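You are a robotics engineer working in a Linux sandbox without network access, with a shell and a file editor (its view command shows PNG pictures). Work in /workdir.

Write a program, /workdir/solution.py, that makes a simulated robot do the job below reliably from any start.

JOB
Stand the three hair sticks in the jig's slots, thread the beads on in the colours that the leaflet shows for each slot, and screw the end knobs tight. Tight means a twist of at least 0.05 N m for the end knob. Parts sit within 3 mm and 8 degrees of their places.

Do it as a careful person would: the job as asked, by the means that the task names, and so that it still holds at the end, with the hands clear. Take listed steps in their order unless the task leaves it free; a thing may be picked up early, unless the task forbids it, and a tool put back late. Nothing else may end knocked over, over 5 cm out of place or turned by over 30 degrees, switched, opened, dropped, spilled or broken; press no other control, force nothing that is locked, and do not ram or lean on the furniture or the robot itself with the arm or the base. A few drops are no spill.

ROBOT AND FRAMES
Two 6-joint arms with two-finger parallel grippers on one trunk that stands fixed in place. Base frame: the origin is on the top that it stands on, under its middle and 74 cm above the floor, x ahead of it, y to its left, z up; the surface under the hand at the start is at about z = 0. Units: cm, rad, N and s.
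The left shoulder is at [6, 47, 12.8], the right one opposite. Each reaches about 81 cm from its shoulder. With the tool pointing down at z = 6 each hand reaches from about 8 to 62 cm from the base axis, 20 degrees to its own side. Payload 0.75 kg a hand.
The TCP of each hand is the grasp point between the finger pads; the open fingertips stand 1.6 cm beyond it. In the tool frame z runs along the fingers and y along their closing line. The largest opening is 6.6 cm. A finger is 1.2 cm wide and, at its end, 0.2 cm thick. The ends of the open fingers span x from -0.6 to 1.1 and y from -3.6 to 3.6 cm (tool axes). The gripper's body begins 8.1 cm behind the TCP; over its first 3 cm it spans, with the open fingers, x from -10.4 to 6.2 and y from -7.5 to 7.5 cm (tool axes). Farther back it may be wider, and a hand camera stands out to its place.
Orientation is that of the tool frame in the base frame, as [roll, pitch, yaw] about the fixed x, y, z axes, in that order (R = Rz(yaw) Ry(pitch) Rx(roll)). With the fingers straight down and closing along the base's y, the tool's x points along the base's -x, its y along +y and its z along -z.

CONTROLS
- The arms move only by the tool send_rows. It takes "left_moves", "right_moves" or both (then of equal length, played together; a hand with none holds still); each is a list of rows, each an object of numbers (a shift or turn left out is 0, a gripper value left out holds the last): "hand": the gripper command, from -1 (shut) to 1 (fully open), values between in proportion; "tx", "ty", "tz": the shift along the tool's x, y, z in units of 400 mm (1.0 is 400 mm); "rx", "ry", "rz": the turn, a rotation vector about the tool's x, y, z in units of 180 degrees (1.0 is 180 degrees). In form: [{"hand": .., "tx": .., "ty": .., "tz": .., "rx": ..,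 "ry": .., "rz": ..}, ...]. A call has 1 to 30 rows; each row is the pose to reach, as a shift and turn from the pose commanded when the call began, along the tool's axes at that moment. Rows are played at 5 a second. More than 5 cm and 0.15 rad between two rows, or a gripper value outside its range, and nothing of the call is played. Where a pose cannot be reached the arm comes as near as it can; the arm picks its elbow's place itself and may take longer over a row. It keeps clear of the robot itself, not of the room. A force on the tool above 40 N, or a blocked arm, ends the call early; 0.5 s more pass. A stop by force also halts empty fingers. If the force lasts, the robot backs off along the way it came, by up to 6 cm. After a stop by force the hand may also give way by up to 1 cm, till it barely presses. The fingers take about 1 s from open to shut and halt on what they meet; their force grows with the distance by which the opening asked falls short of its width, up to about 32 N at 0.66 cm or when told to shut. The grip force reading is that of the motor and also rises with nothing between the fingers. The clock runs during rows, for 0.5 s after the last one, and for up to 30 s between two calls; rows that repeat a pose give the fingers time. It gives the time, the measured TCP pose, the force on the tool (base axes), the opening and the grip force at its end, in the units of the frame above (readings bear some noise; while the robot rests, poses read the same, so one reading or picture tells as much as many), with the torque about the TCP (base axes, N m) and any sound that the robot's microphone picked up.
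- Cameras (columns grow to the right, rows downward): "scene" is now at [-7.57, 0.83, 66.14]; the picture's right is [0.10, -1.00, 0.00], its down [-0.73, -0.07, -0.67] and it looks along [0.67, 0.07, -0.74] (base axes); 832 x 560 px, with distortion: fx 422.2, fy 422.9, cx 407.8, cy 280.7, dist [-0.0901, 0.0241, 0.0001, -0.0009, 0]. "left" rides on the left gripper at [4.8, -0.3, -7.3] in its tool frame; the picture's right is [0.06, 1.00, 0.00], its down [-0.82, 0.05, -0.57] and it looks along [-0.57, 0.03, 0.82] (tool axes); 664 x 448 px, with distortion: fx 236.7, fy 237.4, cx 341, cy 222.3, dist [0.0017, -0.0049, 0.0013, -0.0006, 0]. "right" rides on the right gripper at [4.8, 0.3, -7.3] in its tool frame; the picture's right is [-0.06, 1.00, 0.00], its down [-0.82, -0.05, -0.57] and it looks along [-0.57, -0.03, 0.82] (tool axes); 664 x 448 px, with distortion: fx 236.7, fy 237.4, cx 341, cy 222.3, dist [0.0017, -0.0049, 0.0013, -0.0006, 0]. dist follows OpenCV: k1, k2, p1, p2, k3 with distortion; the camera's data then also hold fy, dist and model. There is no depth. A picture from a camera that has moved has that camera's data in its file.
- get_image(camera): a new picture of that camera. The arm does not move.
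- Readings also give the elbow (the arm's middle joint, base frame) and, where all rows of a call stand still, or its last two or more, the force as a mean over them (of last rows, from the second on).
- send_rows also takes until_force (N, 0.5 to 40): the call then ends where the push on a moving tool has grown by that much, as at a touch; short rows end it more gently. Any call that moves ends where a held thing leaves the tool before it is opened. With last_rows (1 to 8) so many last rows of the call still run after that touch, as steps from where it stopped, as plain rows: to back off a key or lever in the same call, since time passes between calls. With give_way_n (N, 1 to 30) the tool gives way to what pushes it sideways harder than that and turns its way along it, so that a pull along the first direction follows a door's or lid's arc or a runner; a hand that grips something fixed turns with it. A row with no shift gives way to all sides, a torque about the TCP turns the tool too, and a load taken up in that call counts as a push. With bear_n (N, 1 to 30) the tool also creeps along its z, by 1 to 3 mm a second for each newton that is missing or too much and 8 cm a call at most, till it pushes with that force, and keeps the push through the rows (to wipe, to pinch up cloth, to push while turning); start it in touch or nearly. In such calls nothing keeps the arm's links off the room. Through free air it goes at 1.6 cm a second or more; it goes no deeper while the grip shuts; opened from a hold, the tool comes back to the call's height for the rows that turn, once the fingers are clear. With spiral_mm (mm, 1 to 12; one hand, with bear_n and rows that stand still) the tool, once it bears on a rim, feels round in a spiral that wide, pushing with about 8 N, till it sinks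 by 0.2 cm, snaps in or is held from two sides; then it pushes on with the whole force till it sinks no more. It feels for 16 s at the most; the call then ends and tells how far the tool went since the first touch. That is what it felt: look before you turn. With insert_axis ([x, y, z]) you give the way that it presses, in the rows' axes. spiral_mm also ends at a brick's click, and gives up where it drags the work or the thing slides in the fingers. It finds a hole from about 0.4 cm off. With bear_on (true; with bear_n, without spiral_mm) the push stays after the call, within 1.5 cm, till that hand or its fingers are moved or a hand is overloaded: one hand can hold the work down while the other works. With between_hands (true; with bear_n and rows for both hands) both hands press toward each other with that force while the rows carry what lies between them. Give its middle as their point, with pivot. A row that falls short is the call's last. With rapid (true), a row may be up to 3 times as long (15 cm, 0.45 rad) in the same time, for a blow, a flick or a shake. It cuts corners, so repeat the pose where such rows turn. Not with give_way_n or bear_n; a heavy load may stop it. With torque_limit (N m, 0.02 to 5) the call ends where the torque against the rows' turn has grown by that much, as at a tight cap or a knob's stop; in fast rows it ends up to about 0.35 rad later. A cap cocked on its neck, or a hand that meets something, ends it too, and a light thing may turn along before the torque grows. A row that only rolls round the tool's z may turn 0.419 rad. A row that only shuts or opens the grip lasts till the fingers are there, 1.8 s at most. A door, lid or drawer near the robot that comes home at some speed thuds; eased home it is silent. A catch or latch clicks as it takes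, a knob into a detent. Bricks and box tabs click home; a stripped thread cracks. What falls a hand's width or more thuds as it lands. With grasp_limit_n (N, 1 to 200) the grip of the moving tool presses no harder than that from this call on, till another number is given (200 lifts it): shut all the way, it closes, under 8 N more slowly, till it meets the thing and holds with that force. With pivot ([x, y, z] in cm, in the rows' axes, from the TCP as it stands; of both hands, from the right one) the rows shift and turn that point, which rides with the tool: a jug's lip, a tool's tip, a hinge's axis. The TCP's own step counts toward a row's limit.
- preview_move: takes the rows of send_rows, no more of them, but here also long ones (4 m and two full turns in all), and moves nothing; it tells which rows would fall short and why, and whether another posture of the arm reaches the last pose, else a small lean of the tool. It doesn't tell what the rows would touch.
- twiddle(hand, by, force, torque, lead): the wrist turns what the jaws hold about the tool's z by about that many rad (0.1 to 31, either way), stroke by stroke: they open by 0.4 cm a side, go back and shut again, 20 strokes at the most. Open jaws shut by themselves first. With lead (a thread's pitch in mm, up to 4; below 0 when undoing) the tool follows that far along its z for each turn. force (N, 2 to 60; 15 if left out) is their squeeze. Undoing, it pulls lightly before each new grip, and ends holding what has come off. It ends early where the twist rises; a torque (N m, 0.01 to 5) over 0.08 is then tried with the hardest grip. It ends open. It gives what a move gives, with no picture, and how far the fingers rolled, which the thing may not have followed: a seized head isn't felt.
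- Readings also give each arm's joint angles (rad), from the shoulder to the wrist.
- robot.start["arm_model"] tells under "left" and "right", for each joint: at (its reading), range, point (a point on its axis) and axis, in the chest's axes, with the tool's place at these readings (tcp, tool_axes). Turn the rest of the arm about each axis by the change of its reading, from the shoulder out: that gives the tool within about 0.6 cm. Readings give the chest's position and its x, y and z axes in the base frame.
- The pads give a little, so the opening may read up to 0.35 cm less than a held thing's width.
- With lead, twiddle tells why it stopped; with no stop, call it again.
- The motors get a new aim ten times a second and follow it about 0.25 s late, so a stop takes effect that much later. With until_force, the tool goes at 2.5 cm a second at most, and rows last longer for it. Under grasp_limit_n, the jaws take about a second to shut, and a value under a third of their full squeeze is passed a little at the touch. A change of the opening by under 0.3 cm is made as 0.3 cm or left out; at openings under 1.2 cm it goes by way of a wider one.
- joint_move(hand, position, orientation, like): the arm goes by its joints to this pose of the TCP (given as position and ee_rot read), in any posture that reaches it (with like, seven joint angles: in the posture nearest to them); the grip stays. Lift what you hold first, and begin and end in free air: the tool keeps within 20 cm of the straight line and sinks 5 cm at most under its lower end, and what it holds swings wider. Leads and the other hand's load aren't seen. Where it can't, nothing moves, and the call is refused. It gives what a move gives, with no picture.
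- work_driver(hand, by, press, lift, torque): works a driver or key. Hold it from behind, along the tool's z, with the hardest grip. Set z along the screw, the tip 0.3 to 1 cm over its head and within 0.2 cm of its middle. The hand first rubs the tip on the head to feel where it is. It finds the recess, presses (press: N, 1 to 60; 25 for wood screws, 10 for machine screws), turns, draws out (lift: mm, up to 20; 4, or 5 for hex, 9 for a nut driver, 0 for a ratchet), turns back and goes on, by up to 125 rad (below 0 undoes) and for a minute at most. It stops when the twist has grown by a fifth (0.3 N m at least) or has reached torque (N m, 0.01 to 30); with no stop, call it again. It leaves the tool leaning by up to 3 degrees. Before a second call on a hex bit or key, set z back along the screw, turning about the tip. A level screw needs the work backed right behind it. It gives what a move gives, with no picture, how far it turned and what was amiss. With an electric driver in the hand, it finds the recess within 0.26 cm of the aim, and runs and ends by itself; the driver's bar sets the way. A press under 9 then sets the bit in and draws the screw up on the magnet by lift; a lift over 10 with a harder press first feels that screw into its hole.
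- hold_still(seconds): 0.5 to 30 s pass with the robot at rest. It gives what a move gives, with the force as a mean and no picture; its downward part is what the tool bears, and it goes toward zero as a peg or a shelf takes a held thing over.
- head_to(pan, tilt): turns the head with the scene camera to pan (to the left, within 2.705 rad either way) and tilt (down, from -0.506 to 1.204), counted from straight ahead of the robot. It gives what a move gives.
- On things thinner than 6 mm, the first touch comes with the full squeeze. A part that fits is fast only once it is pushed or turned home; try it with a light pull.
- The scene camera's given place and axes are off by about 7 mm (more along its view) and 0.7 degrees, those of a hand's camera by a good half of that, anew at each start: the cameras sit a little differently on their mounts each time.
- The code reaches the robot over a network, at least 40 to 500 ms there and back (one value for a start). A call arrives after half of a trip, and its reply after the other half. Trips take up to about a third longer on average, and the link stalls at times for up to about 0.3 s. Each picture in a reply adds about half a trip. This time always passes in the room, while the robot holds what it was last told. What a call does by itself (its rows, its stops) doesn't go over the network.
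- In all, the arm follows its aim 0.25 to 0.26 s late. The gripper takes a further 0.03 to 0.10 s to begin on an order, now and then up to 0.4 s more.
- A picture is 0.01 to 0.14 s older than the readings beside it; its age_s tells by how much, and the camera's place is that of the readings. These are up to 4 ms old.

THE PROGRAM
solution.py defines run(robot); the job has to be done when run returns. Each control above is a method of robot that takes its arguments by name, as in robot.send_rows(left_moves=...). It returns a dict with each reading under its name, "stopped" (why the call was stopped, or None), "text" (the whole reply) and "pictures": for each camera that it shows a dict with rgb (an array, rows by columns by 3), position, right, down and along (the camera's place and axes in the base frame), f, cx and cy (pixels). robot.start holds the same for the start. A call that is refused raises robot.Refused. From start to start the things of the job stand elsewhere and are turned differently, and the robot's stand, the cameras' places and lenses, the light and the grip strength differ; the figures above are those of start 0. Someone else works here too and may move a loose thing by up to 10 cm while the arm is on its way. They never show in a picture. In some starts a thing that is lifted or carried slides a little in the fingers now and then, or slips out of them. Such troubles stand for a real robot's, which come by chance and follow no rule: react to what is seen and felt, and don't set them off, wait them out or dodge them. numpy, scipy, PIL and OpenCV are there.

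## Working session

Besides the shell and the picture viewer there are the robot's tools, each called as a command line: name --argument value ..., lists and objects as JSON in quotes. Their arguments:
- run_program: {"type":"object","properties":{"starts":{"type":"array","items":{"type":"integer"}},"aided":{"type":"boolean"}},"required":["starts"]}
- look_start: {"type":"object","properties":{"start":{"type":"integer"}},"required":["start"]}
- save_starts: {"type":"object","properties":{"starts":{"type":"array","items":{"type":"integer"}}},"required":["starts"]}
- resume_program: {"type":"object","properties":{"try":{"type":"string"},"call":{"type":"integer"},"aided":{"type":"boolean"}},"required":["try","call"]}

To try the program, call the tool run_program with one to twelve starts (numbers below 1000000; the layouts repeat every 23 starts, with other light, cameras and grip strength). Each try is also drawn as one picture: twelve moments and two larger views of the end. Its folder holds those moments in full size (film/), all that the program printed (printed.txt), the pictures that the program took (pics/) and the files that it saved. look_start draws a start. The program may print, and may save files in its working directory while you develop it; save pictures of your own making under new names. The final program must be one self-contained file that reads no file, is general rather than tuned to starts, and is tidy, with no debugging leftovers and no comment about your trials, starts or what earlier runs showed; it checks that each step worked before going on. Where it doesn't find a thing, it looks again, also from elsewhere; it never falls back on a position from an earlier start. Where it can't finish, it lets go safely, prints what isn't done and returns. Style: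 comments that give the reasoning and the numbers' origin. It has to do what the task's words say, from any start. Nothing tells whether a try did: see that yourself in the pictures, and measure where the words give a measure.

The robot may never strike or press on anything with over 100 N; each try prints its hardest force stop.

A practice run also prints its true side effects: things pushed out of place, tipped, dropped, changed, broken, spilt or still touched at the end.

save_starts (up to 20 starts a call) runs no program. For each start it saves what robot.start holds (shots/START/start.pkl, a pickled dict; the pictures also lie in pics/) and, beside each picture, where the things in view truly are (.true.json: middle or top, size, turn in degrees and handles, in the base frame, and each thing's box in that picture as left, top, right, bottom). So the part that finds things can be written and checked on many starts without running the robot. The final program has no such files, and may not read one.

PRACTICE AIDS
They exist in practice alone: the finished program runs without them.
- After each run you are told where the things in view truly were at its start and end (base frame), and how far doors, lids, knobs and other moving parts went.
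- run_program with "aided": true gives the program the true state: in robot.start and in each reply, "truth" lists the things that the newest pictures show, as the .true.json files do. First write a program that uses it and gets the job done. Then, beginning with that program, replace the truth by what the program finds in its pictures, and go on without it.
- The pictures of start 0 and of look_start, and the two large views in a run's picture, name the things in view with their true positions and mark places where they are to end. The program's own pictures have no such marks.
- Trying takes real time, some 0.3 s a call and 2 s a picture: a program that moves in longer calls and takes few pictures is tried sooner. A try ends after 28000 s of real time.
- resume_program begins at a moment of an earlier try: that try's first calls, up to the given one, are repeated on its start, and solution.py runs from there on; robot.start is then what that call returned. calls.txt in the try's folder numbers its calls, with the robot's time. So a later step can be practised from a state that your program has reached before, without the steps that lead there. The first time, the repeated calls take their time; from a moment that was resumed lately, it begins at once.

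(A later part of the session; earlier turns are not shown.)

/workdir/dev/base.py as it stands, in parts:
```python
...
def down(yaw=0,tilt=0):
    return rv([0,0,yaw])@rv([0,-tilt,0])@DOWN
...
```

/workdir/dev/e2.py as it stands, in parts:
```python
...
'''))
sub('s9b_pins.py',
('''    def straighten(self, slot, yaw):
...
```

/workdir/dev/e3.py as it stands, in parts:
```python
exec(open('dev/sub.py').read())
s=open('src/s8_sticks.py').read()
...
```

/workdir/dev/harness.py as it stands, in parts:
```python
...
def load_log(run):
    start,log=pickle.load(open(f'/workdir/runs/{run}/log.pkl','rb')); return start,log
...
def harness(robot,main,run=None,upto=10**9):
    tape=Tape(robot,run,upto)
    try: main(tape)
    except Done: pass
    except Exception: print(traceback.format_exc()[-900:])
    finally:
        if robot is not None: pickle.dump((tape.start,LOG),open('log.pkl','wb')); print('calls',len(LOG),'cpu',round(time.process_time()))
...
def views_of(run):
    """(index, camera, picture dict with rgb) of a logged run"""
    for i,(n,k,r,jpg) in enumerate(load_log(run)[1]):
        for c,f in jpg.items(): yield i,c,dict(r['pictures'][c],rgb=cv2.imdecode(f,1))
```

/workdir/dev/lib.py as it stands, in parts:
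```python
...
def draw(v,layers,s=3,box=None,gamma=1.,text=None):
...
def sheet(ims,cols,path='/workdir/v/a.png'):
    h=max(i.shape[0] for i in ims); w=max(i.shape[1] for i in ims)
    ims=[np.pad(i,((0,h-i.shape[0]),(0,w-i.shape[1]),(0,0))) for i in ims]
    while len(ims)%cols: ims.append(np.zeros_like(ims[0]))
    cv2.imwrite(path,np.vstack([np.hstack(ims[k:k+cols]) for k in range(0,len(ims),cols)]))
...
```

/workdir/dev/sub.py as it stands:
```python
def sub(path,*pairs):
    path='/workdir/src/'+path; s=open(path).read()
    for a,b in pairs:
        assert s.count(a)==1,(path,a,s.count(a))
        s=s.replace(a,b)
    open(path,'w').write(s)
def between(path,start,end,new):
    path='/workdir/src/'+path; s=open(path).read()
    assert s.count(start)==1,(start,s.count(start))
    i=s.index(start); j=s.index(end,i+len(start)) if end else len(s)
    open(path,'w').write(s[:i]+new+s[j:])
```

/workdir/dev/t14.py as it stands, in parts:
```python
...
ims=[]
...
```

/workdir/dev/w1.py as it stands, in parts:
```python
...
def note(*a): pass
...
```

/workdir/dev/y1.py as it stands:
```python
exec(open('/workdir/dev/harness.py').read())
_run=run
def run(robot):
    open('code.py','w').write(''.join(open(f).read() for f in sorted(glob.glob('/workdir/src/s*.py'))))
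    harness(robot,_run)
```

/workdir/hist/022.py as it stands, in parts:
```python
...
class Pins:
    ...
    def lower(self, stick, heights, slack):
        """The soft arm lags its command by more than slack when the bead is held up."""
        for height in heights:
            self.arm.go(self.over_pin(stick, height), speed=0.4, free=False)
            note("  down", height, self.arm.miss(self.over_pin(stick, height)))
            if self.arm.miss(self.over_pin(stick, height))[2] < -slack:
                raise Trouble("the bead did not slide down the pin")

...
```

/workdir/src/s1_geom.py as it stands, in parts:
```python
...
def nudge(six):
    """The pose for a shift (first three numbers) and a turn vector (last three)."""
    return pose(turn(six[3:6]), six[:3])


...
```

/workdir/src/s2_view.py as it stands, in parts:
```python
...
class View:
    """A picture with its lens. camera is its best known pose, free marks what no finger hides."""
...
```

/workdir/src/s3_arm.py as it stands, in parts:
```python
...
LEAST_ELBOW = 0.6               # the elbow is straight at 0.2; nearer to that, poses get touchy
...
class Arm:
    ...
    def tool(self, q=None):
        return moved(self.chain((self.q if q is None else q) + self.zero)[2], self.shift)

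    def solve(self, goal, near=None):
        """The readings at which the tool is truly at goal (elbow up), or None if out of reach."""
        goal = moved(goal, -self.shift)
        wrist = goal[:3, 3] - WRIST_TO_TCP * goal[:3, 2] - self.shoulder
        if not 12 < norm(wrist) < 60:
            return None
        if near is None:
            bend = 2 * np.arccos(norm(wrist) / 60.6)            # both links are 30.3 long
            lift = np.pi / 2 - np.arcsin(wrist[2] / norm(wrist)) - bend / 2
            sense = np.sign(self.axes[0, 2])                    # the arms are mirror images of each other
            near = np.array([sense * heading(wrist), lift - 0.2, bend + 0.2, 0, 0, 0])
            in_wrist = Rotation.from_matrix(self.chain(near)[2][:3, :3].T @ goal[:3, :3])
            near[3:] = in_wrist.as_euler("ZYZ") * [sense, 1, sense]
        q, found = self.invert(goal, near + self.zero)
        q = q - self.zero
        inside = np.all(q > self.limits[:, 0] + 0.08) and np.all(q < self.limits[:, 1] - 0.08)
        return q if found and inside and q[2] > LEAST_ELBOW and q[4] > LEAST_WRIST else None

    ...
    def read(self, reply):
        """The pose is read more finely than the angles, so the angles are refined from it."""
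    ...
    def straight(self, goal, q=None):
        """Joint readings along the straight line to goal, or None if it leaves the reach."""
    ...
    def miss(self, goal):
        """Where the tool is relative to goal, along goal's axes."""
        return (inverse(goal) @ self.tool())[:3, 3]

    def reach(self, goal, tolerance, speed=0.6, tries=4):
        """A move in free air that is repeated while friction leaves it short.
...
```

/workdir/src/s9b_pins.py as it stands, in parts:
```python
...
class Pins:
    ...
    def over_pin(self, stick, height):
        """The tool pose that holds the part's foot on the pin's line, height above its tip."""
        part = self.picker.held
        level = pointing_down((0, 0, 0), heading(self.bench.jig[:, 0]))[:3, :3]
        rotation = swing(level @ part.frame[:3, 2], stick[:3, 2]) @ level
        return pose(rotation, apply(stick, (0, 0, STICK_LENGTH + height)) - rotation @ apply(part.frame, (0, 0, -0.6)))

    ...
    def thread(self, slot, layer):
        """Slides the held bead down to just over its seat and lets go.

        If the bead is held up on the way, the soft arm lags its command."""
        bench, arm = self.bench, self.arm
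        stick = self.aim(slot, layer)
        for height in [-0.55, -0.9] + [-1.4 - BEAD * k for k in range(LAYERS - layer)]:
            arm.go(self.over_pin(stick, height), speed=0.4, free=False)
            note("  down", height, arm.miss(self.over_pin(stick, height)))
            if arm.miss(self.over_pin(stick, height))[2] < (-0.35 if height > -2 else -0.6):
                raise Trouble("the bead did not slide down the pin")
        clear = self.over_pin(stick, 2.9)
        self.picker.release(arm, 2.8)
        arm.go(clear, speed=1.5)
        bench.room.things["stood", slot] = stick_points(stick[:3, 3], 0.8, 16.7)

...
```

```bash
cd /workdir; cat > dev/z3.py <<'E'
# pictures of a logged run by call numbers: run n1 n2 ... (zoom about the fingers)
exec(open('/workdir/dev/harness.py').read())
run=sys.argv[1]; want=[int(a) for a in sys.argv[2:]]; ims=[]
for i,c,p in views_of(run):
    if i+1 in want:
        v=View(p); ims.append(draw(v,[],s=2,box=(200,140,480,360) if c!='scene' else None,text=str(i+1)))
sheet(ims,3)
E
sed -n 618,642p runs/065_start162/calls.txt | tr '\n' ';'; python dev/z3.py 065_start162 622 625 634 636 639 641; python - <<'E'
exec(open('/workdir/dev/harness.py').read())
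s,log=load_log('065_start162')
for i in range(618,637):
    n,k,r,j=log[i]
    print(i+1,n,len(k.get('left_moves',[])),r.get('left_position'),r.get('left_gripper_width'),r.get('left_force'),[l for l in r.get('text','').split('\n') if 'sound' in l.lower() or 'heard' in l.lower()])
E
```

```text
618 917.5 s send_rows;619 919.2 s send_rows;620 920.7 s send_rows;621 925.5 s send_rows;622 925.6 s get_image;623 927.6 s send_rows;624 928.9 s send_rows;625 929.0 s get_image;626 931.3 s send_rows;627 932.9 s send_rows;628 934.6 s send_rows;629 936.1 s send_rows;630 937.5 s send_rows;631 938.8 s send_rows;632 940.5 s send_rows;633 941.8 s send_rows;634 941.9 s get_image;635 944.7 s send_rows;636 944.9 s get_image;637 946.2 s send_rows;638 948.9 s send_rows;639 949.1 s get_image;640 951.9 s send_rows;641 952.0 s get_image;642 956.7 s send_rows;619 send_rows 2 [34.75, 46.73, 1.66] 1.52 [-1.3, -1.5, 4.0] []
620 send_rows 4 [34.77, 46.89, 4.84] 1.52 [0.4, -0.2, -4.6] []
621 send_rows 20 [24.78, 13.39, 22.19] 1.52 [-1.9, 3.8, -2.0] []
622 get_image 0 None None None []
623 send_rows 6 [33.44, 10.54, 22.61] 1.52 [-2.7, 5.5, -2.4] []
624 send_rows 3 [33.5, 10.54, 22.06] 1.52 [4.7, -5.4, 1.7] []
625 get_image 0 None None None []
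626 send_rows 7 [32.76, 10.51, 19.75] 1.52 [3.9, -5.8, 1.2] []
627 send_rows 5 [32.74, 10.45, 18.7] 1.52 [0.8, -2.8, 1.6] []
628 send_rows 5 [32.83, 10.35, 17.97] 1.52 [1.7, -2.7, 7.8] []
629 send_rows 4 [32.82, 10.34, 17.66] 1.52 [2.1, -2.4, 7.1] []
630 send_rows 4 [32.86, 10.37, 17.15] 1.52 [1.0, -1.9, 6.3] []
631 send_rows 2 [32.84, 10.36, 16.97] 2.81 [-0.1, -0.4, 0.8] ['heard: thud']
632 send_rows 5 [32.77, 10.44, 21.1] 2.81 [-1.4, 2.9, -1.5] []
633 send_rows 3 [33.02, 10.52, 20.92] 3.12 [-3.9, 3.4, -1.9] []
634 get_image 0 None None None []
635 send_rows 10 [33.11, 10.56, 21.07] 3.12 [-3.1, 3.1, -1.5] []
636 get_image 0 None None None []
637 send_rows 3 [33.18, 10.45, 21.67] 3.12 [-2.8, 4.2, -2.9] []
```

View /workdir/v/a.png

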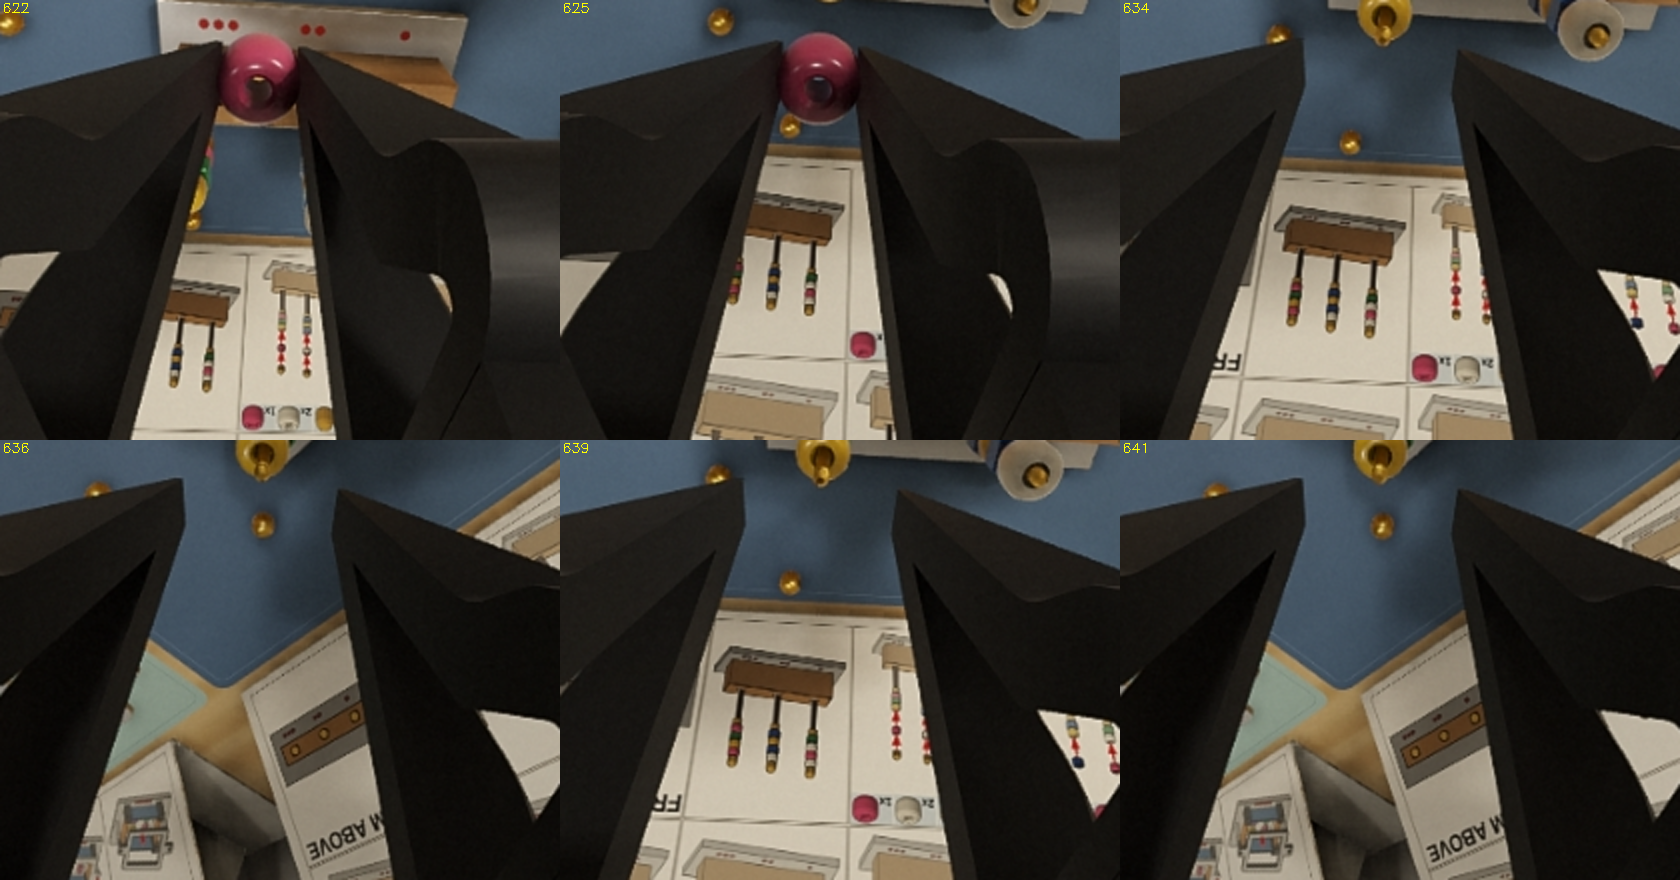

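```bash
cd /workdir; cat > dev/z4.py <<'E'
exec(open('/workdir/dev/harness.py').read())
import re
rows=[]
for d in sorted(glob.glob('/workdir/runs/0[3-6]*')):
    run=os.path.basename(d)
    if not os.path.exists(d+'/notes.txt') or not os.path.exists(d+'/log.pkl'): continue
    L=open(d+'/notes.txt').read().split('\n')
    if not any('down -0.55' in l for l in L): continue
    s,log=load_log(run)
    for i,l in enumerate(L):
        if 'down -0.55' in l:
            n=int(l.split('|')[0]); seq=[]; j=i
            while j<len(L) and ' down ' in L[j]:
                seq.append([float(x) for x in re.findall(r'-?\d+\.\d*',L[j].split('down')[1])]); j+=1
            nxt=' '.join(L[j:j+3]); 
            k=next((m for m in range(j,min(j+4,len(L))) if '==' in L[m]),j+4); nxt=' '.join(L[j:k])
            res='slide' if 'did not slide' in nxt else 'NOTON' if 'not on the' in nxt else 'ok'
            f=[log[n-2+m][2]['left_force'][2] for m in range(len(seq)+1)]
            rows.append((run,n,res,np.array(seq),f))
pickle.dump(rows,open('/tmp/down.pkl','wb'))
ok=[r for r in rows if r[2]=='ok']
print(len(rows),len(ok))
for k in range(3):
    z=np.array([r[3][k,3] for r in ok]); f=np.array([r[4][k+1] for r in ok])
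    print(k,'lag',np.percentile(z,[0,1,5,25,50,95]),'force',np.percentile(f,[5,50,75,95,99,100]))
for r in rows:
    if r[2]!='ok' or r[3][:3,3].min()<-0.19: print(r[0],r[1],r[2],r[3][:,3],r[4],r[3][0,1:3])
E
python dev/z4.py
```

```text
Traceback (most recent call last):
  File "/workdir/dev/z4.py", line 19, in <module>
    rows.append((run,n,res,np.array(seq),f))
                           ~~~~~~~~^^^^^
ValueError: setting an array element with a sequence. The requested array has an inhomogeneous shape after 1 dimensions. The detected shape was (2,) + inhomogeneous part.
```

```bash
cd /workdir; sed -i "s/re.findall(r'-?\\\\d+\\\\.\\\\d\*',L\[j\].split('down')\[1\])\]/re.findall(r'-?\\\\d+\\\\.\\\\d*(?:e-?\\\\+?\\\\d+)?',L[j].split('down')[1])][:4]/" dev/z4.py; sed -i "s/' down ' in L\[j\]/re.search(r'\\\\|   down ',L[j])/" dev/z4.py; python dev/z4.py | cut -c1-170
```

```text
378 369
0 lag [-0.33 -0.22 -0.18 -0.08 -0.01  0.17] force [0.7 1.8 2.2 2.6 3.1 3.9]
1 lag [-0.34 -0.27 -0.2  -0.09 -0.02  0.16] force [0.14 1.5  1.9  2.5  2.83 3.7 ]
2 lag [-0.31 -0.26 -0.2  -0.08 -0.01  0.15] force [0.6  1.7  2.   2.6  3.03 3.4 ]
032_start24 320 ok [-0.14 -0.2   0.03 -0.04 -0.05 -0.08] [1.5, 1.9, 1.8, 1.5, 1.6, 1.8, 3.1] [-0.01 -0.06]
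032_start24 460 ok [ 0.08 -0.25  0.03  0.02] [2.7, 1.2, 1.3, 2.0, 1.1] [ 0.01 -0.03]
032_start27 269 ok [-0.07 -0.2  -0.09  0.05 -0.13 -0.02] [2.0, 1.4, 1.6, 1.8, 1.6, 2.7, 0.7] [-0.   -0.09]
032_start27 490 ok [ 0.03  0.02 -0.26] [0.6, 2.6, 0.4, 1.5] [-0.12  0.08]
032_start30 506 ok [-0.04 -0.26 -0.03] [1.0, 2.1, 1.5, 2.9] [ 0.   -0.05]
032_start30 530 slide [-0.41] [0.6, 10.2] [-0.09 -0.15]
034_start25 636 ok [ 0.26  0.27 -0.24] [2.0, 0.7, 0.4, 1.1] [-0.05  0.01]
034_start26 299 ok [-0.26 -0.14 -0.1  -0.16 -0.23 -0.18] [1.8, 3.1, 1.7, 1.8, 2.0, 2.2, 1.5] [ 0.  -0.1]
034_start26 385 ok [-0.06 -0.23 -0.    0.03  0.  ] [0.3, 0.5, 0.1, 1.9, 1.4, 1.2] [-0.03  0.01]
034_start26 413 ok [-0.23 -0.06  0.17 -0.07 -0.22] [-1.7, 1.5, 1.2, 1.6, 1.4, 1.9] [-0.    0.02]
034_start26 465 ok [ 0.14  0.02 -0.31  0.08] [0.8, 2.0, 0.3, 0.7, 1.4] [-0.07  0.02]
034_start26 489 slide [-0.15 -0.08 -0.5 ] [-0.9, 0.3, 1.2, 1.3] [-0.02 -0.05]
034_start26 528 ok [-0.06 -0.2   0.12] [-1.4, 2.1, 1.6, 1.5] [-0.08 -0.07]
034_start29 374 ok [-0.21 -0.27 -0.26 -0.17 -0.16] [0.6, 1.6, 0.6, 2.5, 2.1, 1.2] [-0.01  0.04]
034_start31 272 ok [-0.07  0.01 -0.2  -0.01 -0.06 -0.04] [-1.3, 2.5, 2.0, 0.8, 1.6, 1.6, 2.4] [-0.1  0. ]
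034_start32 326 ok [-0.01 -0.07 -0.21 -0.47 -0.05 -0.09] [-2.5, 1.1, 2.6, 2.8, 1.8, 1.9, 1.1] [-0.02 -0.05]
034_start32 491 ok [-0.09 -0.2  -0.03  0.06] [-2.1, 1.8, 1.7, 2.2, 2.2] [-0.14 -0.13]
041_start19 298 ok [-0.21 -0.14 -0.2  -0.23 -0.19 -0.14] [-1.7, 0.9, 2.0, 1.0, 1.8, 2.5, 1.5] [-0.04  0.03]
041_start19 357 ok [-0.07 -0.22  0.07  0.08  0.1 ] [1.1, 1.8, 1.3, 2.1, 1.8, 1.8] [-0.01 -0.05]
041_start19 414 ok [-0.21 -0.27 -0.14 -0.12 -0.18] [0.5, 2.1, 2.2, 1.8, 0.9, 2.0] [ 0.02 -0.03]
041_start42 386 ok [-0.01 -0.27 -0.12  0.02 -0.41] [1.3, 0.8, 1.4, 1.6, 1.5, 1.6] [-0.03 -0.02]
041_start42 591 ok [-0.33 -0.17  0.15] [-2.5, 1.6, 2.1, 2.1] [-0.09  0.02]
041_start47 389 ok [-0.18 -0.25 -0.24 -0.23 -0.24 -0.2 ] [1.4, 1.5, 2.4, 1.7, 1.6, 1.7, 1.5] [-0.01  0.03]
041_start47 509 ok [-0.21 -0.03 -0.07 -0.11 -0.13] [1.9, 1.4, 1.8, 2.2, 2.0, 1.7] [-0.04  0.01]
041_start47 623 ok [-0.15 -0.2  -0.2 ] [2.1, 1.5, 1.2, 2.2] [ 0.   -0.02]
047_start124 371 ok [-0.2  -0.14 -0.21 -0.22 -0.27] [-2.0, 0.4, 1.2, 2.1, 2.3, 2.5] [-0.01 -0.05]
047_start124 397 slide [-0.52] [2.1, 5.5] [ 0.05 -0.03]
052_start136 306 ok [-0.04 -0.19 -0.23 -0.14 -0.18 -0.2 ] [1.0, 1.4, 1.8, 2.0, 2.2, 1.4, 1.9] [0.02 0.02]
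052_start136 376 ok [-0.22  0.07 -0.04  0.01  0.08] [-2.5, 1.6, 1.6, 1.5, 1.2, 1.6] [ 0.01 -0.06]
063_start154 272 ok [-0.03 -0.21 -0.03 -0.16 -0.11 -0.13] [-2.6, 2.3, 2.6, 1.0, 1.1, 1.5, 2.0] [ 0.02 -0.07]
063_start154 298 ok [-0.06 -0.05 -0.31 -0.22 -0.39 -0.4 ] [1.1, 2.2, 1.7, 2.1, 2.3, 2.6, 2.7] [-0.09  0.  ]
063_start156 269 ok [-0.03 -0.17 -0.2  -0.28 -0.33 -0.32] [-2.5, 1.0, 2.3, 2.0, 2.1, 1.4, 1.5] [-0.02  0.01]
063_start156 321 ok [-0.22 -0.13 -0.16 -0.1  -0.19] [1.5, 2.0, 1.6, 2.1, 1.5, 2.1] [0.06 0.04]
063_start156 405 ok [-0.22 -0.22 -0.07 -0.05] [2.0, 1.9, 1.9, 1.7, 1.8] [-0.05  0.05]
063_start156 429 ok [-0.18 -0.11 -0.26 -0.24] [1.7, 1.2, 1.5, 1.5, 1.5] [-0.02 -0.02]
065_start162 628 NOTON [-0.17 -0.21 -0.2 ] [1.6, 7.8, 7.1, 6.3] [-0.08 -0.13]
065_start163 319 ok [-0.09 -0.2  -0.11 -0.34 -0.36 -0.3 ] [0.7, 0.7, 1.7, 1.3, 1.9, 1.7, 0.8] [-0.06 -0.02]
065_start164 463 ok [-0.04 -0.21 -0.23 -0.14 -0.25 -0.21] [-2.2, 1.9, 2.5, 1.5, 2.0, 1.1, 1.4] [0.04 0.02]
065_start164 489 ok [-0.07 -0.34 -0.24 -0.24 -0.07] [2.6, 1.5, 1.4, 1.2, 2.3, 0.3] [-0.07 -0.04]
065_start164 712 slide [-0.5] [2.0, 3.3] [-0.06  0.02]
065_start165 368 ok [-0.22 -0.18 -0.19 -0.39 -0.46 -0.36] [0.4, 1.1, -1.1, 1.9, 0.7, 3.2, 1.5] [-0.02 -0.05]
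065_start165 547 ok [-0.03 -0.15 -0.23 -0.24] [-2.8, 1.9, 1.5, 2.2, 1.4] [ 0.05 -0.02]
065_start167 274 ok [-0.22 -0.31 -0.23 -0.24 -0.21 -0.25] [0.9, 1.2, 2.2, 1.8, 0.8, 2.3, 1.8] [0.04 0.04]
065_start167 301 ok [ 0.17 -0.04 -0.2  -0.06  0.04 -0.06] [1.1, 1.0, 1.5, 2.0, 1.9, 2.0, 2.8] [ 0.04 -0.01]
065_start167 501 ok [-0.13 -0.11 -0.2 ] [2.1, 1.8, 1.1, 2.2] [-0.04  0.02]
065_start168 240 ok [-0.13 -0.11 -0.22  0.02  0.01 -0.09] [1.8, 1.6, 1.8, 1.1, 2.4, 2.1, 2.8] [0.07 0.  ]
065_start168 379 slide [ 0.06  0.12 -0.37] [1.1, 0.9, 0.6, 1.1] [-0.01 -0.01]
065_start168 422 slide [-0.18 -0.31 -0.43] [-0.6, 7.1, 10.8, 11.1] [-0.06 -0.07]
065_start168 433 slide [-0.    0.01 -0.42] [1.2, 1.9, 1.6, 11.3] [ 0.03 -0.03]
065_start168 588 slide [-0.3  -0.49] [0.0, 9.5, 11.6] [-0.02 -0.06]
065_start170 349 ok [-0.26 -0.26 -0.1  -0.26 -0.23] [1.8, 2.4, 1.7, 2.0, 1.7, 1.6] [ 0.01 -0.04]
065_start171 352 ok [-0.04 -0.32 -0.01 -0.08 -0.04] [1.7, 2.5, 0.9, 1.9, 2.1, 2.2] [-0.05 -0.03]
065_start171 455 ok [-0.17  0.01 -0.23 -0.23] [2.4, 1.7, 0.6, 1.9, 2.1] [-0.   -0.02]
065_start172 392 ok [-0.18 -0.16 -0.24 -0.11 -0.19] [1.7, 1.6, 2.1, 1.2, 1.9, 3.1] [-0.01  0.02]
```

```bash
cd /workdir; python - <<'E'
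s=open('dev/z4.py').read()
s=s.replace("rows.append((run,n,res,np.array(seq),f))","m=int(L[i-1].split('|')[0]); assert 'pin' in L[i-1]; rows.append((run,n,res,np.array(seq),f,log[m][2]['left_force'][2]))")
s=s[:s.index('for k in range(3)')]+'''
base=np.array([r[5] for r in ok]); print('base',np.percentile(base,[0,1,5,50,95,99,100]))
mx=np.array([max(r[4][1:]) for r in ok]); print('max',np.percentile(mx,[50,95,99,100]), 'rel',np.percentile(mx-base,[50,95,99,100]))
for r in rows:
    if r[2]!='ok' or max(r[4][1:])-r[5]>2.8: print(r[0],r[1],r[2],r[5],r[4])
import collections
by=collections.defaultdict(list)
for r in ok: by[r[0]]+=r[4][1:]
print(np.sort([np.median(v) for v in by.values()]))
'''
open('dev/z4b.py','w').write(s)
E
python dev/z4b.py
```

```text
378 369
base [-0.1   0.37  0.6   1.6   2.6   2.96  3.7 ]
max [2.3  3.   3.33 3.9 ] rel [0.7  1.8  2.23 2.4 ]
032_start30 530 slide 1.7 [0.6, 10.2]
034_start26 489 slide 2.2 [-0.9, 0.3, 1.2, 1.3]
047_start124 397 slide 2.6 [2.1, 5.5]
065_start162 628 NOTON 1.2 [1.6, 7.8, 7.1, 6.3]
065_start164 712 slide 3.0 [2.0, 3.3]
065_start168 379 slide 2.3 [1.1, 0.9, 0.6, 1.1]
065_start168 422 slide 0.8 [-0.6, 7.1, 10.8, 11.1]
065_start168 433 slide 2.0 [1.2, 1.9, 1.6, 11.3]
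065_start168 588 slide 0.7 [0.0, 9.5, 11.6]
[1.5  1.5  1.5  1.5  1.55 1.55 1.6  1.6  1.6  1.6  1.65 1.65 1.65 1.65 1.7  1.7  1.7  1.75 1.75 1.8  1.8  1.8  1.85 1.85 1.85 1.9  1.9  1.9  1.9  1.9  2.   2.05]
```

```bash
cd /workdir; grep -n "solve(" src/*.py | grep -v linalg | cut -c1-190; grep -B7 -A1 "TROUBLE" runs/065_start170/notes.txt | cut -c1-150; cat src/s6_room.py
```

```text
src/s3_arm.py:61:    def solve(self, goal, near=None):
src/s3_arm.py:156:            q = self.solve(start @ nudge(six * k / count), q)
src/s5_calib.py:64:            self.solve()
src/s5_calib.py:79:    def solve(self):
src/s5_calib.py:85:            self.solve()
src/s6_room.py:102:                q = arm.solve(step, path[-1])
src/s7_job.py:73:        q, hand = arm.solve(goal), (max(arm.width, opening or 0), self.load, without)
src/s7_job.py:82:            via = arm.solve(self.parking_place(arm))
src/s7_job.py:103:            q = arm.solve(tool)
src/s8b_fallen.py:89:        path = [self.arm.solve(tool) for tool in tools]
src/s9_parts.py:221:            path = [arm.solve(back(self.grasp(part, *way), distance)) for distance in (0, 3, 6) if cost < best[0]]
src/s9_parts.py:318:                path = [arm.solve(back(tool, distance)) for distance in (0, 2.5, 5)]
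777| STOPPED send_rows stopped in row 7 (left hand): the torque grew by the amount asked; the commanded pose is now the measured one
777| snug 1.43 1.28 0.09
780| == screw the knob tight in slot 3 1136.00 780
780| fetch knob knob 0.81 [48.4 -1.4  0.6] left
784|   is it [knob 1] 1.27 [knob 0] 0.43 [ 0.09 -0.06 -0.02] [-0.  0.  1.]
784| way left [-3.14 -0.58 0] True
787| close knob 1.20 [ 0.02 -0.05 -0.01]
788| TROUBLE the left hand cannot reach [47.7 -1.5  1.6] 
792| topmost knob 0.48 None
794| topmost knob 0.48 None
794| fetch knob knob 1.00 [48.5  -1.51  0.57] left
796|   is it [knob 1] 1.26 [knob 0] 0.44 [-0.01  0.05  0.01] [-0. -0.  1.]
796| way left [-3.14 -0.58 0] True
799| close knob 1.17 [ 0.01 -0.05  0.  ]
800| TROUBLE the left hand cannot reach [47.7 -1.5  1.6] 
804| topmost knob 0.48 None


# ---------------------------------------------------------------- keeping clear of things

def box_points(frame, half, gap=0.8):
    """Points on the top and the sides of a box that stands on the table (half depth, half length, top)."""
    lows = np.multiply(half, [-1, -1, 0])
    axes = [np.linspace(low, high, int((high - low) / gap) + 2) for low, high in zip(lows, half)]
    grid = np.stack(np.meshgrid(*axes), -1).reshape(-1, 3)
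    return apply(frame, grid[(np.abs(grid) > np.subtract(half, 1e-6)).any(1)])


def post_points(x, y, radius, top):
    count = max(6, int(8 * radius))
    return np.vstack([ring(radius, z, count) for z in np.linspace(top, 0.3, int(top / 0.7) + 2)]) + [x, y, 0]


def hand_boxes(opening, load):
    """The hand and the points of its load as boxes (x0, x1, y0, y1, z0, z1); its body is padded by 0.6 cm."""
    body = np.array([(-3.3, 3.3, -7.5, 7.5, -11.3, -8.1),       # the fingers' rail
                     (3.0, 6.4, -1.4, 1.4, -9.2, -6.6),         # the camera
                     (-10.6, -3.0, -2.3, 2.3, -14.5, -8.8),     # the box opposite
                     (-3.0, 3.0, -3.0, 3.0, -23.0, -11.3)]) + np.tile([-0.6, 0.6], 3)
    boxes = list(body) + [np.repeat(point, 2) + np.tile([-0.9, 0.9], 3) for point in load]
    for front, back in zip((1.6, 0.8, 0, -1.2, -2.6, -4), (0.8, 0, -1.2, -2.6, -4, -8.1)):
        rise = FINGERTIP - back
        x = max(-0.2 - 0.37 * rise, -3.2), 3.1 if back < -4 else 0.8 + 0.2 * rise
        outer = opening / 2 + min(0.2 + 0.43 * rise, 2.7)
        boxes += [(*x, opening / 2, outer, back, front), (*x, -outer, -opening / 2, back, front)]
    return np.array(boxes)


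def segment_distance(points, a, b):
    share = np.clip((points - a) @ (b - a) / ((b - a) @ (b - a)), 0, 1)
    return norm(points - a - share[:, None] * (b - a))


class Room:
    """What stands on the table, as named point clouds, and ways round it."""

    def __init__(self, arms):
        self.things, self.ledges = {}, {}
        # The head's post and each arm's foot and turret (x, y, radius, top); only the hands can meet these.
        # A foot counts as large as the space that the robot keeps its hands out of, which preview_move tells.
        self.posts = np.array([(0, 0, 5.5, 30)] + [(*arm.shoulder[:2], *size) for arm in arms
                                                   for size in ((10.7, 9), (7.6, 17))])
        self.robot = np.vstack([post_points(*post) for post in self.posts])

    def add_ledge(self, name, frame, half):
        """A box on whose top a fallen part can come to rest."""
        self.things[name], self.ledges[name] = box_points(frame, half), (frame, half)

    def ground(self, point):
        return max([half[2] for frame, half in self.ledges.values()
                    if np.all(np.abs(apply(inverse(frame), point))[:2] < half[:2])], default=0.0)

    def under(self, part):
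        """A part and the ledges that are no higher than its own, which the fingers may come down to."""
        return [part] + [name for name, (_, half) in self.ledges.items() if half[2] <= part.ground]

    def fixtures(self, *without):
        return [cloud for name, cloud in self.things.items() if not isinstance(name, Part) and name not in without]

    def on_robot(self, point):
        return np.any(norm(self.posts[:, :2] - point[:2]) < self.posts[:, 2])

    def floor_gap(self, points):
        """How far the points are, seen from above, from anything that stands on the table."""
        feet = np.vstack([self.robot, *self.things.values()])
        return norm(feet[feet[:, 2] < 6, None, :2] - np.reshape(points, (-1, 3))[:, :2]).min()

    def clearance(self, arm, path, opening, load=(), without=()):
        """The least gap along the path, up to 5 cm. The fingertips may come down to the table.

        The links count as rods of their thickness; the upper arm's root stays over the robot's own foot."""
        things = np.vstack([cloud for name, cloud in self.things.items() if name not in without] + [[(0, 0, 999)]])
        points, tall = np.vstack([things, self.robot + arm.shift]), things[things[:, 2] > 4]
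        boxes, least = hand_boxes(opening, load), 5.0
        middles, halves = (boxes[:, 1::2] + boxes[:, ::2]) / 2, (boxes[:, 1::2] - boxes[:, ::2]) / 2
        for q in path:
            _, joints, tool = arm.chain(q + arm.zero)
            tool, (elbow, wrist) = moved(tool, arm.shift), joints[[2, 4]] + arm.shift
            local = apply(inverse(tool), points)
            local = local[(np.abs(local[:, 0] + 2) < 14) & (np.abs(local[:, 1]) < 13) & (local[:, 2] < 17)]
            if len(local):
                least = min(least, norm(np.maximum(np.abs(local[:, None] - middles) - halves, 0)).min())
            lowest = apply(tool, middles)[:, 2] - halves @ np.abs(tool[2, :3])
            least = min(least, lowest[:4].min(), lowest[-6:].min(),
                        segment_distance(tall, elbow, wrist).min() - 4,
                        segment_distance(tall, wrist + 12 * unit(elbow - wrist), wrist).min() - 6,
                        segment_distance(tall, (arm.shoulder + elbow) / 2, elbow).min() - 4.5)
        return least

    @staticmethod
    def lift(arm, q, height):
        """The way up from q to a height, drawing in towards the shoulder where the reach ends."""
        path, tool = [q], arm.tool(q)
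        while tool[2, 3] < height - 0.01:
            inwards = unit((arm.shoulder - tool[:3, 3]) * [1, 1, 0])
            for pull in (0, 0.5, 1, 2, -1):
                step = moved(tool, min(1.5, height - tool[2, 3]) * (UP + pull * inwards))
                q = arm.solve(step, path[-1])
                if q is not None:
                    break
            else:
                break
            path.append(q)
            tool = step
        return path

    def way_out(self, arm, opening, load, without):
        """The short step, sideways and upwards, that gives a hemmed-in hand the most room."""
        steps = [arm.straight(moved(arm.tool(), shift)) for shift in ring(2.5, 1, 12)]
        return max(filter(None, steps), default=[arm.q],
                   key=lambda path: sum(self.clearance(arm, [q], opening, load, without) for q in path))

    def route(self, arm, start, goal, opening, load=(), without=(), margin=1.5):
        """Up, across and down between two sets of readings, no higher than needed. None if there is no way."""
        def gap(path):
            return self.clearance(arm, path, opening, load, without)

        if start is None or goal is None:
            return None
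        # Near its ends the way cannot have more room than they have.
        best, (up_margin, down_margin) = (0.4, None), np.clip([gap([start]) - 0.2, gap([goal]) - 0.2], 0.05, margin)
        for height in (0, 9, 14, 20, 24, 28, 33):
            up, down = self.lift(arm, start, height), self.lift(arm, goal, height)[::-1]
            count = int(np.abs((down[0] - up[-1]) * [50, 50, 35, 15, 15, 8]).max() / 1.5) + 2
            across = np.linspace(up[-1], down[0], count)
            if min(arm.tool(q)[2, 3] for q in across[::3]) < min(5, arm.tool(start)[2, 3], arm.tool(goal)[2, 3]) - 0.5:
                continue
            spare = min(gap(up) / up_margin, gap(across) / margin, gap(down) / down_margin)
            if spare > best[0]:
                best = spare, up + list(across) + down
            if spare >= 1:
                break
        return best[1]
```

```bash
cd /workdir; grep -n "straight(" src/*.py | cut -c1-170; python - <<'E'
exec(open('/workdir/dev/harness.py').read())
s,log=load_log('065_start170')
print(np.array(s['arm_model']['left']['range']))
for i in (786,787,798,799): print(log[i][2].get('left_joint angles'))
s,log=load_log('065_start161')
n=[int(l.split('|')[0]) for l in open('runs/065_start161/notes.txt') if 'TROUBLE' in l][0]
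for i in range(n-3,n): print(log[i][2].get('left_joint angles'))
E
grep -B5 "TROUBLE" runs/065_start161/notes.txt | cut -c1-150
```

```text
src/s3_arm.py:149:    def straight(self, goal, q=None):
src/s3_arm.py:163:        path = self.straight(goal)
src/s6_room.py:113:        steps = [arm.straight(moved(arm.tool(), shift)) for shift in ring(2.5, 1, 12)]
[[-3.05  3.05]
 [-1.82  1.22]
 [ 0.    0.  ]
 [ 0.03  3.11]
 [-3.05  3.05]
 [-1.83  2.2 ]
 [-3.05  3.05]]
None
[0.967, 1.044, 0.0, 0.642, -0.478, 1.206, -2.035]
None
[0.965, 1.051, 0.0, 0.627, -0.478, 1.213, -2.039]
[1.145, 0.97, 0.0, 0.691, -0.377, 1.194, 1.0]
None
[1.131, 1.025, 0.0, 0.63, -0.368, 1.203, 0.981]
353| == thread bead 2 in slot 2 507.10 353
353| fetch yellow yellow 0.85 [40.4 -8.2  0.6] left
356|   is it [yellow 1] 1.09 [yellow 0] 0.59 [-0.16  0.29 -0.03] [-0.  0.  1.]
356| way left [-0.26 0.45 0] True
360| close yellow 0.83 [ 0.34 -0.04  0.02]
361| TROUBLE the left hand cannot reach [40.4 -7.9  1.9] 
```

```bash
cd /workdir; python - <<'E'
exec(open('dev/sub.py').read())
sub('s3_arm.py',
('def solve(self, goal, near=None):','def solve(self, goal, near=None, least_elbow=LEAST_ELBOW):'),
('inside and q[2] > LEAST_ELBOW and','inside and q[2] > least_elbow and'),
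('''    def straight(self, goal, q=None):
        """Joint readings along the straight line to goal, or None if it leaves the reach."""
        q = self.q if q is None else q
        start, path = self.tool(q), []
''','''    def straight(self, goal):
        """Joint readings along the straight line to goal, or None if it leaves the reach.

        The elbow may straighten more than plans allow, worth 0.5 cm, as a closer look can shift a goal outwards."""
        q, start, path = self.q, self.tool(), []
'''),
('q = self.solve(start @ nudge(six * k / count), q)','q = self.solve(start @ nudge(six * k / count), q, LEAST_ELBOW - 0.1)'))
sub('s9b_pins.py',
('''        If the bead is held up on the way, the soft arm lags its command."""''',
'''        If the pin holds it up, the soft arm lags its command, or the bead slides up between the fingers
        at 6 N or more; going down freely, the joints' friction reads as 2 N, and 4 N at the most."""'''),
('''            note("  down", height, arm.miss(self.over_pin(stick, height)))
            if arm.miss(self.over_pin(stick, height))[2] < (-0.35 if height > -2 else -0.6):
''','''            lag = -arm.miss(self.over_pin(stick, height))[2]
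            note("  down", height, arm.miss(self.over_pin(stick, height)), arm.reply["left_force"][2])
            if lag > (0.35 if height > -2 else 0.6) or arm.reply["left_force"][2] > 4.6:
'''))
E
cat src/s8_sticks.py
```

```text
# ---------------------------------------------------------------- standing the sticks

SEAT = 1.2              # the height of a slot's floor


def stick_points(spot, radius=0.3, top=16.4):
    return np.vstack([post_points(*spot[:2], radius, top), post_points(*spot[:2], 0.7, 11.2)[:18]])


def stick_line(stick):
    return apply(stick, np.linspace(0, STICK_LENGTH, 21)[:, None] * UP)


def find_collar(view, stick, reach):
    """Shifts a standing stick to the roundest brass spot near its collar. Gives a score to 0.5 too."""
    collar, cell = apply(stick, (0, 0, COLLAR)), 0.05
    box = around(collar, reach + 1.2)
    brass = brassiness(from_above(view, collar[2], box, cell)[0])
    score = blurred(brass, 0.4 / cell) - 0.7 * blurred(brass, 0.8 / cell)
    shifts = np.moveaxis(np.indices(score.shape), 0, -1) * cell + box[::2] - collar[:2]
    best = np.unravel_index((score * np.exp(-0.25 * (norm(shifts) / reach) ** 2)).argmax(), score.shape)
    return moved(stick, np.r_[shifts[best], 0]), score[best]


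def find_point(views, mount, held):
    """Swings the held stick about its collar till the blade's outline lies on the edges.

    The blade is a mirror and fades into any one background, but it stays put in all the views."""
    def evidence(pixels, normals):
        return np.mean([contrast(view, pixels, 0.8 * normals) for view in views], 0)

    view, frame = views[0], inverse(mount) @ held
    points, pixels, normals = solid_edges([BLADE], spacing=1.0, held=True)(view, frame)
    points, pixels, normals = select(points[:, 2] < 5, points, pixels, normals)
    lever, end = 1 - points[:, 2:] / COLLAR, points[:, 2] < 1.3
    along, across = (view.project(points + lever * way, frame) - pixels for way in 0.1 * held[:2, :3])
    shifts = np.array(list(itertools.product(np.arange(-0.7, 0.7, 0.02), np.arange(-0.2, 0.21, 0.02))))
    trials = pixels + 10 * (shifts[:, :1, None] * along + shifts[:, 1:, None] * across)
    # The long sides fit at any shift along the blade; the point is where they end.
    found, beyond = evidence(trials, normals), evidence(trials[:, end] + 4 * unit(along[0]), normals[end])
    score = found[:, ~end].mean(1) + (found[:, end] - beyond).mean(1)
    collar, point = apply(held, (0, 0, COLLAR)), held[:3, 3] + np.r_[shifts[score.argmax()], 0]
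    note("point", shifts[score.argmax()], score.max())
    return pose(swing(held[:3, 2], collar - point) @ held[:3, :3], point)


def blade_width(view, stick):
    """The direction across the blade that the head's picture shows, and the blade's width that way.

    The blade is the one narrow stripe near its expected place that hides the mat's blue."""
    across, gap = unit(np.cross(UP, (inverse(stick) @ view.camera[:, 3])[:3])), 0.025
    along, offsets, stripes = np.linspace(1.5, 7, 25)[:, None], np.arange(-3.2, 3.2, gap), []
    for slope in np.arange(-0.15, 0.15, 0.006):
        points = along[..., None] * UP + (offsets + slope * (along - 4.5))[..., None] * across
        blue = sample(view.image, view.project(apply(stick, points))) @ [-1, 0, 1]
        mat = 0.9 * np.percentile(blue, 80)
        hidden = np.float32(np.clip((mat - blue) / (mat + 10), 0, 1))
        stripes.append(cv2.morphologyEx(hidden, cv2.MORPH_TOPHAT, np.ones((1, int(1.25 / gap)))))
    score = ndimage.gaussian_filter1d(np.mean(stripes, 1) ** 3, 0.3 / gap, axis=1) * (np.abs(offsets) < 1.8)
    best, middle = np.unravel_index(score.argmax(), score.shape)
    return across, gap * np.median(stripes[best][:, np.abs(offsets - offsets[middle]) < 0.65].sum(1))


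class Sticks:
    """Takes the sticks from their rack, by the collar, and stands them in the slots."""

    def __init__(self, bench):
        self.bench, self.arm, self.room = bench, bench.left, bench.room
        self.rack, self.mouths, self.home = None, [], None          # home: the mouth of the present stick's hole
        self.held = None                    # the pose in the tool frame of the stick being carried

    def find(self, view):
        score, self.rack = find_rack(view, (12, 58, -5, 56))
        note("rack", score, self.rack[:2, 3], heading(self.rack[:, 0]))
        if score < 0.3:
            return False
        self.room.add_ledge("rack foot", self.rack, (8.2, 3.2, 1.0))
        self.room.add_ledge("rack", self.rack, (7.4, 1.4, RACK_TOP))
        self.mouths = list(apply(self.rack, [(x, 0, RACK_TOP) for x in (RACK_PITCH, 0, -RACK_PITCH)]))      # by slot
        for slot, mouth in enumerate(self.mouths):
            self.room.things["racked", slot] = stick_points(mouth)
        return True

    def sight(self, stick, reach):
        """The pose of a standing stick whose collar is within reach of where it is expected."""
        view = self.bench.look(self.arm)
        stick, brass = find_collar(view, stick, reach)
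        fit = Fit(solid_edges(BRASS_WORK, COLLAR_RIM), [(view, view.camera)], stick, [0.1, 0.1, 0.08, 0.04, 0.04, 0],
                  (12, 5, 3, 1.5), brass_inside, stick @ pose(position=(0, 0, COLLAR)))
        note("stick", fit.support, fit.count, brass, apply(fit.frame, (0, 0, COLLAR)), fit.frame[:3, 2])
        if fit.support < 0.2 or brass < 0.15:
            raise Trouble("no stick is where it should be")
        return fit.frame

    def hold(self, held):
        self.held = moved(held, [0, -apply(held, (0, 0, COLLAR))[1], 0])        # the fingers centre it
        self.bench.load = stick_line(self.held)

    def release(self):
        self.arm.grip(2.6)
        self.held, self.bench.load = None, ()

    def pick(self, slot):
        """Takes a slot's stick from its hole in the rack. Returns False if it is not there."""
        bench, arm = self.bench, self.arm
        row = heading(self.rack[:, 0])
        yaw = row - np.copysign(0.35, row)     # the fingers close across the row, the camera looks a little past it
        self.home = self.mouths[slot]
        stick = flat(*self.home[:2], 0, RACK_FLOOR)
        self.room.things["racked", slot] = stick_points(self.home)

        def above(height):
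            level = pointing_down((0, 0, 0), yaw)[:3, :3]
            tool = pose(swing(UP, stick[:3, 2]) @ level, apply(stick, (0, 0, COLLAR)))
            return tool @ pose(position=(-0.2, 0, -0.75 - height))

        bench.travel(arm, above(9), 2.8)
        try:
            stick = self.sight(stick, 1.5)
            arm.go(above(8), speed=1)
            arm.go(above(3), speed=1.5)
            stick = self.sight(stick, 0.6)
        except Trouble:
            del self.room.things["racked", slot]
            return False
        self.home[:2] = apply(stick, (0, 0, RACK_TOP - RACK_FLOOR))[:2]
        arm.go(above(1), speed=0.7)
        arm.reach(above(0), 0.2, 0.5)
        held = inverse(arm.tool()) @ stick
        arm.grip(0, grasp_limit_n=200)
        note("grip", arm.width, arm.squeeze)
        if not arm.holds(1.2):
            arm.grip(2.8)
            raise Trouble("the fingers missed the stick's collar")
        self.hold(held)
        del self.room.things["racked", slot]
        arm.go(moved(arm.tool(), 6.5 * UP), speed=1.5, free=False)
        return True

    def find_turn(self):
        """Rolls the stick before the head's camera; the blade's changing width tells how it is turned."""
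        bench, arm = self.bench, self.arm
        eye = bench.face_jig()
        middle = eye + 30 * unit(apply(bench.jig, (-10, -6, 0)) - eye)          # with the bare mat behind it
        bench.travel(arm, back(pointing_down(middle, heading(middle - arm.shoulder), 0.9), 6))
        seen = []
        for roll in arm.command[5] + np.radians(np.arange(-82.5, 83, 15)):
            arm.roll(roll, 0.3)
            seen.append(blade_width(bench.look(), arm.tool() @ self.held))
        across, widths = (np.array(x) for x in zip(*seen))
        across, widths = select(widths > 0.2, across, widths)       # it is 0.3 thick; less means it was off the mat
        if len(widths) < 8:
            raise Trouble("the blade was not seen before the mat")
        yaws = np.radians(range(180))
        misfit = [np.std(np.ptp(across @ turn(yaw * UP) @ SECTION.T, axis=1) - widths) for yaw in yaws]
        note("turn", int(np.argmin(misfit)), min(misfit), widths)
        if min(misfit) > 0.1:               # the widths themselves scatter by 0.17 over half a turn
            raise Trouble("the blade was not made out")
        self.held = self.held @ flat(0, 0, yaws[np.argmin(misfit)])

    def fit_held(self, views):
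        """Fits the brass work in the hand. Since last seen the stick may have slid and swung between the pads.

        At its true pose 0.7 to 0.9 of the outline lies on edges; the pin's sides alone give up to 0.65."""
        def fit_from(start):
            return Fit(solid_edges(BRASS_WORK, COLLAR_RIM, 3, True), [(view, self.arm.mount) for view in views],
                       start, [0.2, 0.1, 0.25, 0.06, 0.05, 0], (28, 10, 4, 2, 1.5), brass_inside,
                       start @ pose(position=(0, 0, COLLAR)))

        collar, fits = pose(position=apply(self.held, (0, 0, COLLAR))), []
        for angle, slide in itertools.product((0, 0.2, -0.2, 0.4, -0.4, 0.6, -0.6), (0, -0.7, 0.6, -1.4)):
            fits.append(fit_from(collar @ nudge([0, 0, slide, 0, angle, 0]) @ inverse(collar) @ self.held))
            if fits[-1].support > 0.7:
                break
        fits.sort(key=lambda fit: -fit.support)
        if len(fits) > 1:                   # a fit is held back towards a start that was far off
            fits += [fit_from(fit.frame) for fit in fits[:3]]
        fit = max(fits, key=lambda fit: fit.support)
        note("held", len(fits), fit.support, apply(fit.frame, (0, 0, COLLAR)), fit.frame[:3, 3])
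        if fit.support < 0.45:
            raise Trouble("the stick was not made out in the hand")
        return fit.frame

    def has_shifted(self):
        """The brass work tells the collar's place to 0.1, but the point's only to 0.4."""
        ends = [(0, 0, COLLAR), (0, 0, 0)]
        shifts = norm(apply(self.fit_held([self.bench.look(self.arm)]), ends) - apply(self.held, ends))
        note("shifted", shifts)
        return shifts[0] > 0.25 or shifts[1] > 0.9

    def measure(self):
        """The dark blade's point shows only against a light ground, so it is carried across the jig."""
        bench, arm, views = self.bench, self.arm, []
        for x in np.linspace(-9, 4, 6):
            bench.travel(arm, pointing_down(apply(bench.jig, (x, 7, 19.5))))
            views.append(bench.look(arm))
        self.held = find_point(views, arm.mount, self.fit_held(views))
        bench.load = stick_line(self.held)

    def insert(self, slot):
        """Lowers the blade into a slot, which takes it from 0.15 cm off. Returns whether it is in.

        The soft arm lags its command when the point lands beside the slot, unless the stick gives way instead."""
        bench, arm = self.bench, self.arm
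        mouth = bench.jig @ flat(0, SLOTS[slot], 0, BLOCK[2])
        if (mouth @ inverse(self.held))[:3, 1] @ bench.jig[:3, 1] < 0:
            self.held = self.held @ flat(0, 0, np.pi)

        def at(height, aside=0.0):
            return mouth @ pose(position=(aside, 0, height)) @ inverse(self.held)

        bench.travel(arm, at(2.5))
        arm.go(at(1.5), speed=0.5)
        mouth = inverse(bench.drift(bench.look(arm))) @ mouth
        for aside in (0, 0.12, -0.12, 0.25, -0.25):
            arm.go(at(0.9, aside), speed=0.5)
            if aside and self.has_shifted():
                break
            arm.reach(at(0.3, aside), (0.05, 0.05, 0.15), 0.4, tries=10)
            for height in (-0.35, -0.7):
                arm.go(at(height, aside), speed=0.5, free=False)
            note("  peck", aside, arm.miss(at(-0.7, aside)))
            if arm.miss(at(-0.7, aside))[2] > -0.5:
                for height in (-1.2, -2, -3, -3.7, -4.3):
                    arm.go(at(height, aside), speed=0.5, free=False)
                    if arm.miss(at(height, aside))[2] < -1.5:
                        break
                point = (inverse(mouth) @ arm.tool() @ self.fit_held([bench.look(arm)]))[:3, 3]
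                note("  depth", arm.miss(at(height, aside)), point)
                if point[2] < -2 and norm(point[:2]) < 0.8:
                    return True
                break
        arm.go(moved(arm.tool(), (at(2.5)[2, 3] - arm.tool()[2, 3]) * UP), speed=1, free=False)
        return False

    def is_standing(self, slot):
        bench, stick = self.bench, self.bench.jig @ flat(0, SLOTS[slot], 0, SEAT)
        self.room.things["stood", slot] = stick_points(stick[:3, 3])
        bench.travel(self.arm, pointing_down(apply(stick, (0, 0, STICK_LENGTH + 3.5)), heading(stick[:, 0])), 2.6)
        view = bench.look(self.arm)
        tip, score = find_tip(view, stick, PLAY)
        brass = find_collar(view, leant(stick, tip), 0.3)[1]
        note("standing", score, brass)
        if score < 0.2 or brass < 0.2:
            del self.room.things["stood", slot]
        return ("stood", slot) in self.room.things

    def stand(self, slot):
        """With the stick in the hand."""
        self.find_turn()
        self.measure()
        if not self.insert(slot):
            raise Trouble("the blade did not go into the slot")
        self.release()
        self.arm.go(moved(self.arm.tool(), 8.5 * UP), speed=2)
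```

```bash
cd /workdir; python dev/build.py; awk 'length>120' solution.py; cp solution.py hist/built_e.py; rm -rf hist/src_e; cp -r src hist/src_e; cp dev/y1.py solution.py; echo "# batch 066" >> solution.py
```

```text
unused attrs set()
unused consts ['MORPH_CLOSE', 'MORPH_BLACKHAT', 'BORDER_REPLICATE', 'INTER_LINEAR']
2491 lines; long: []
```

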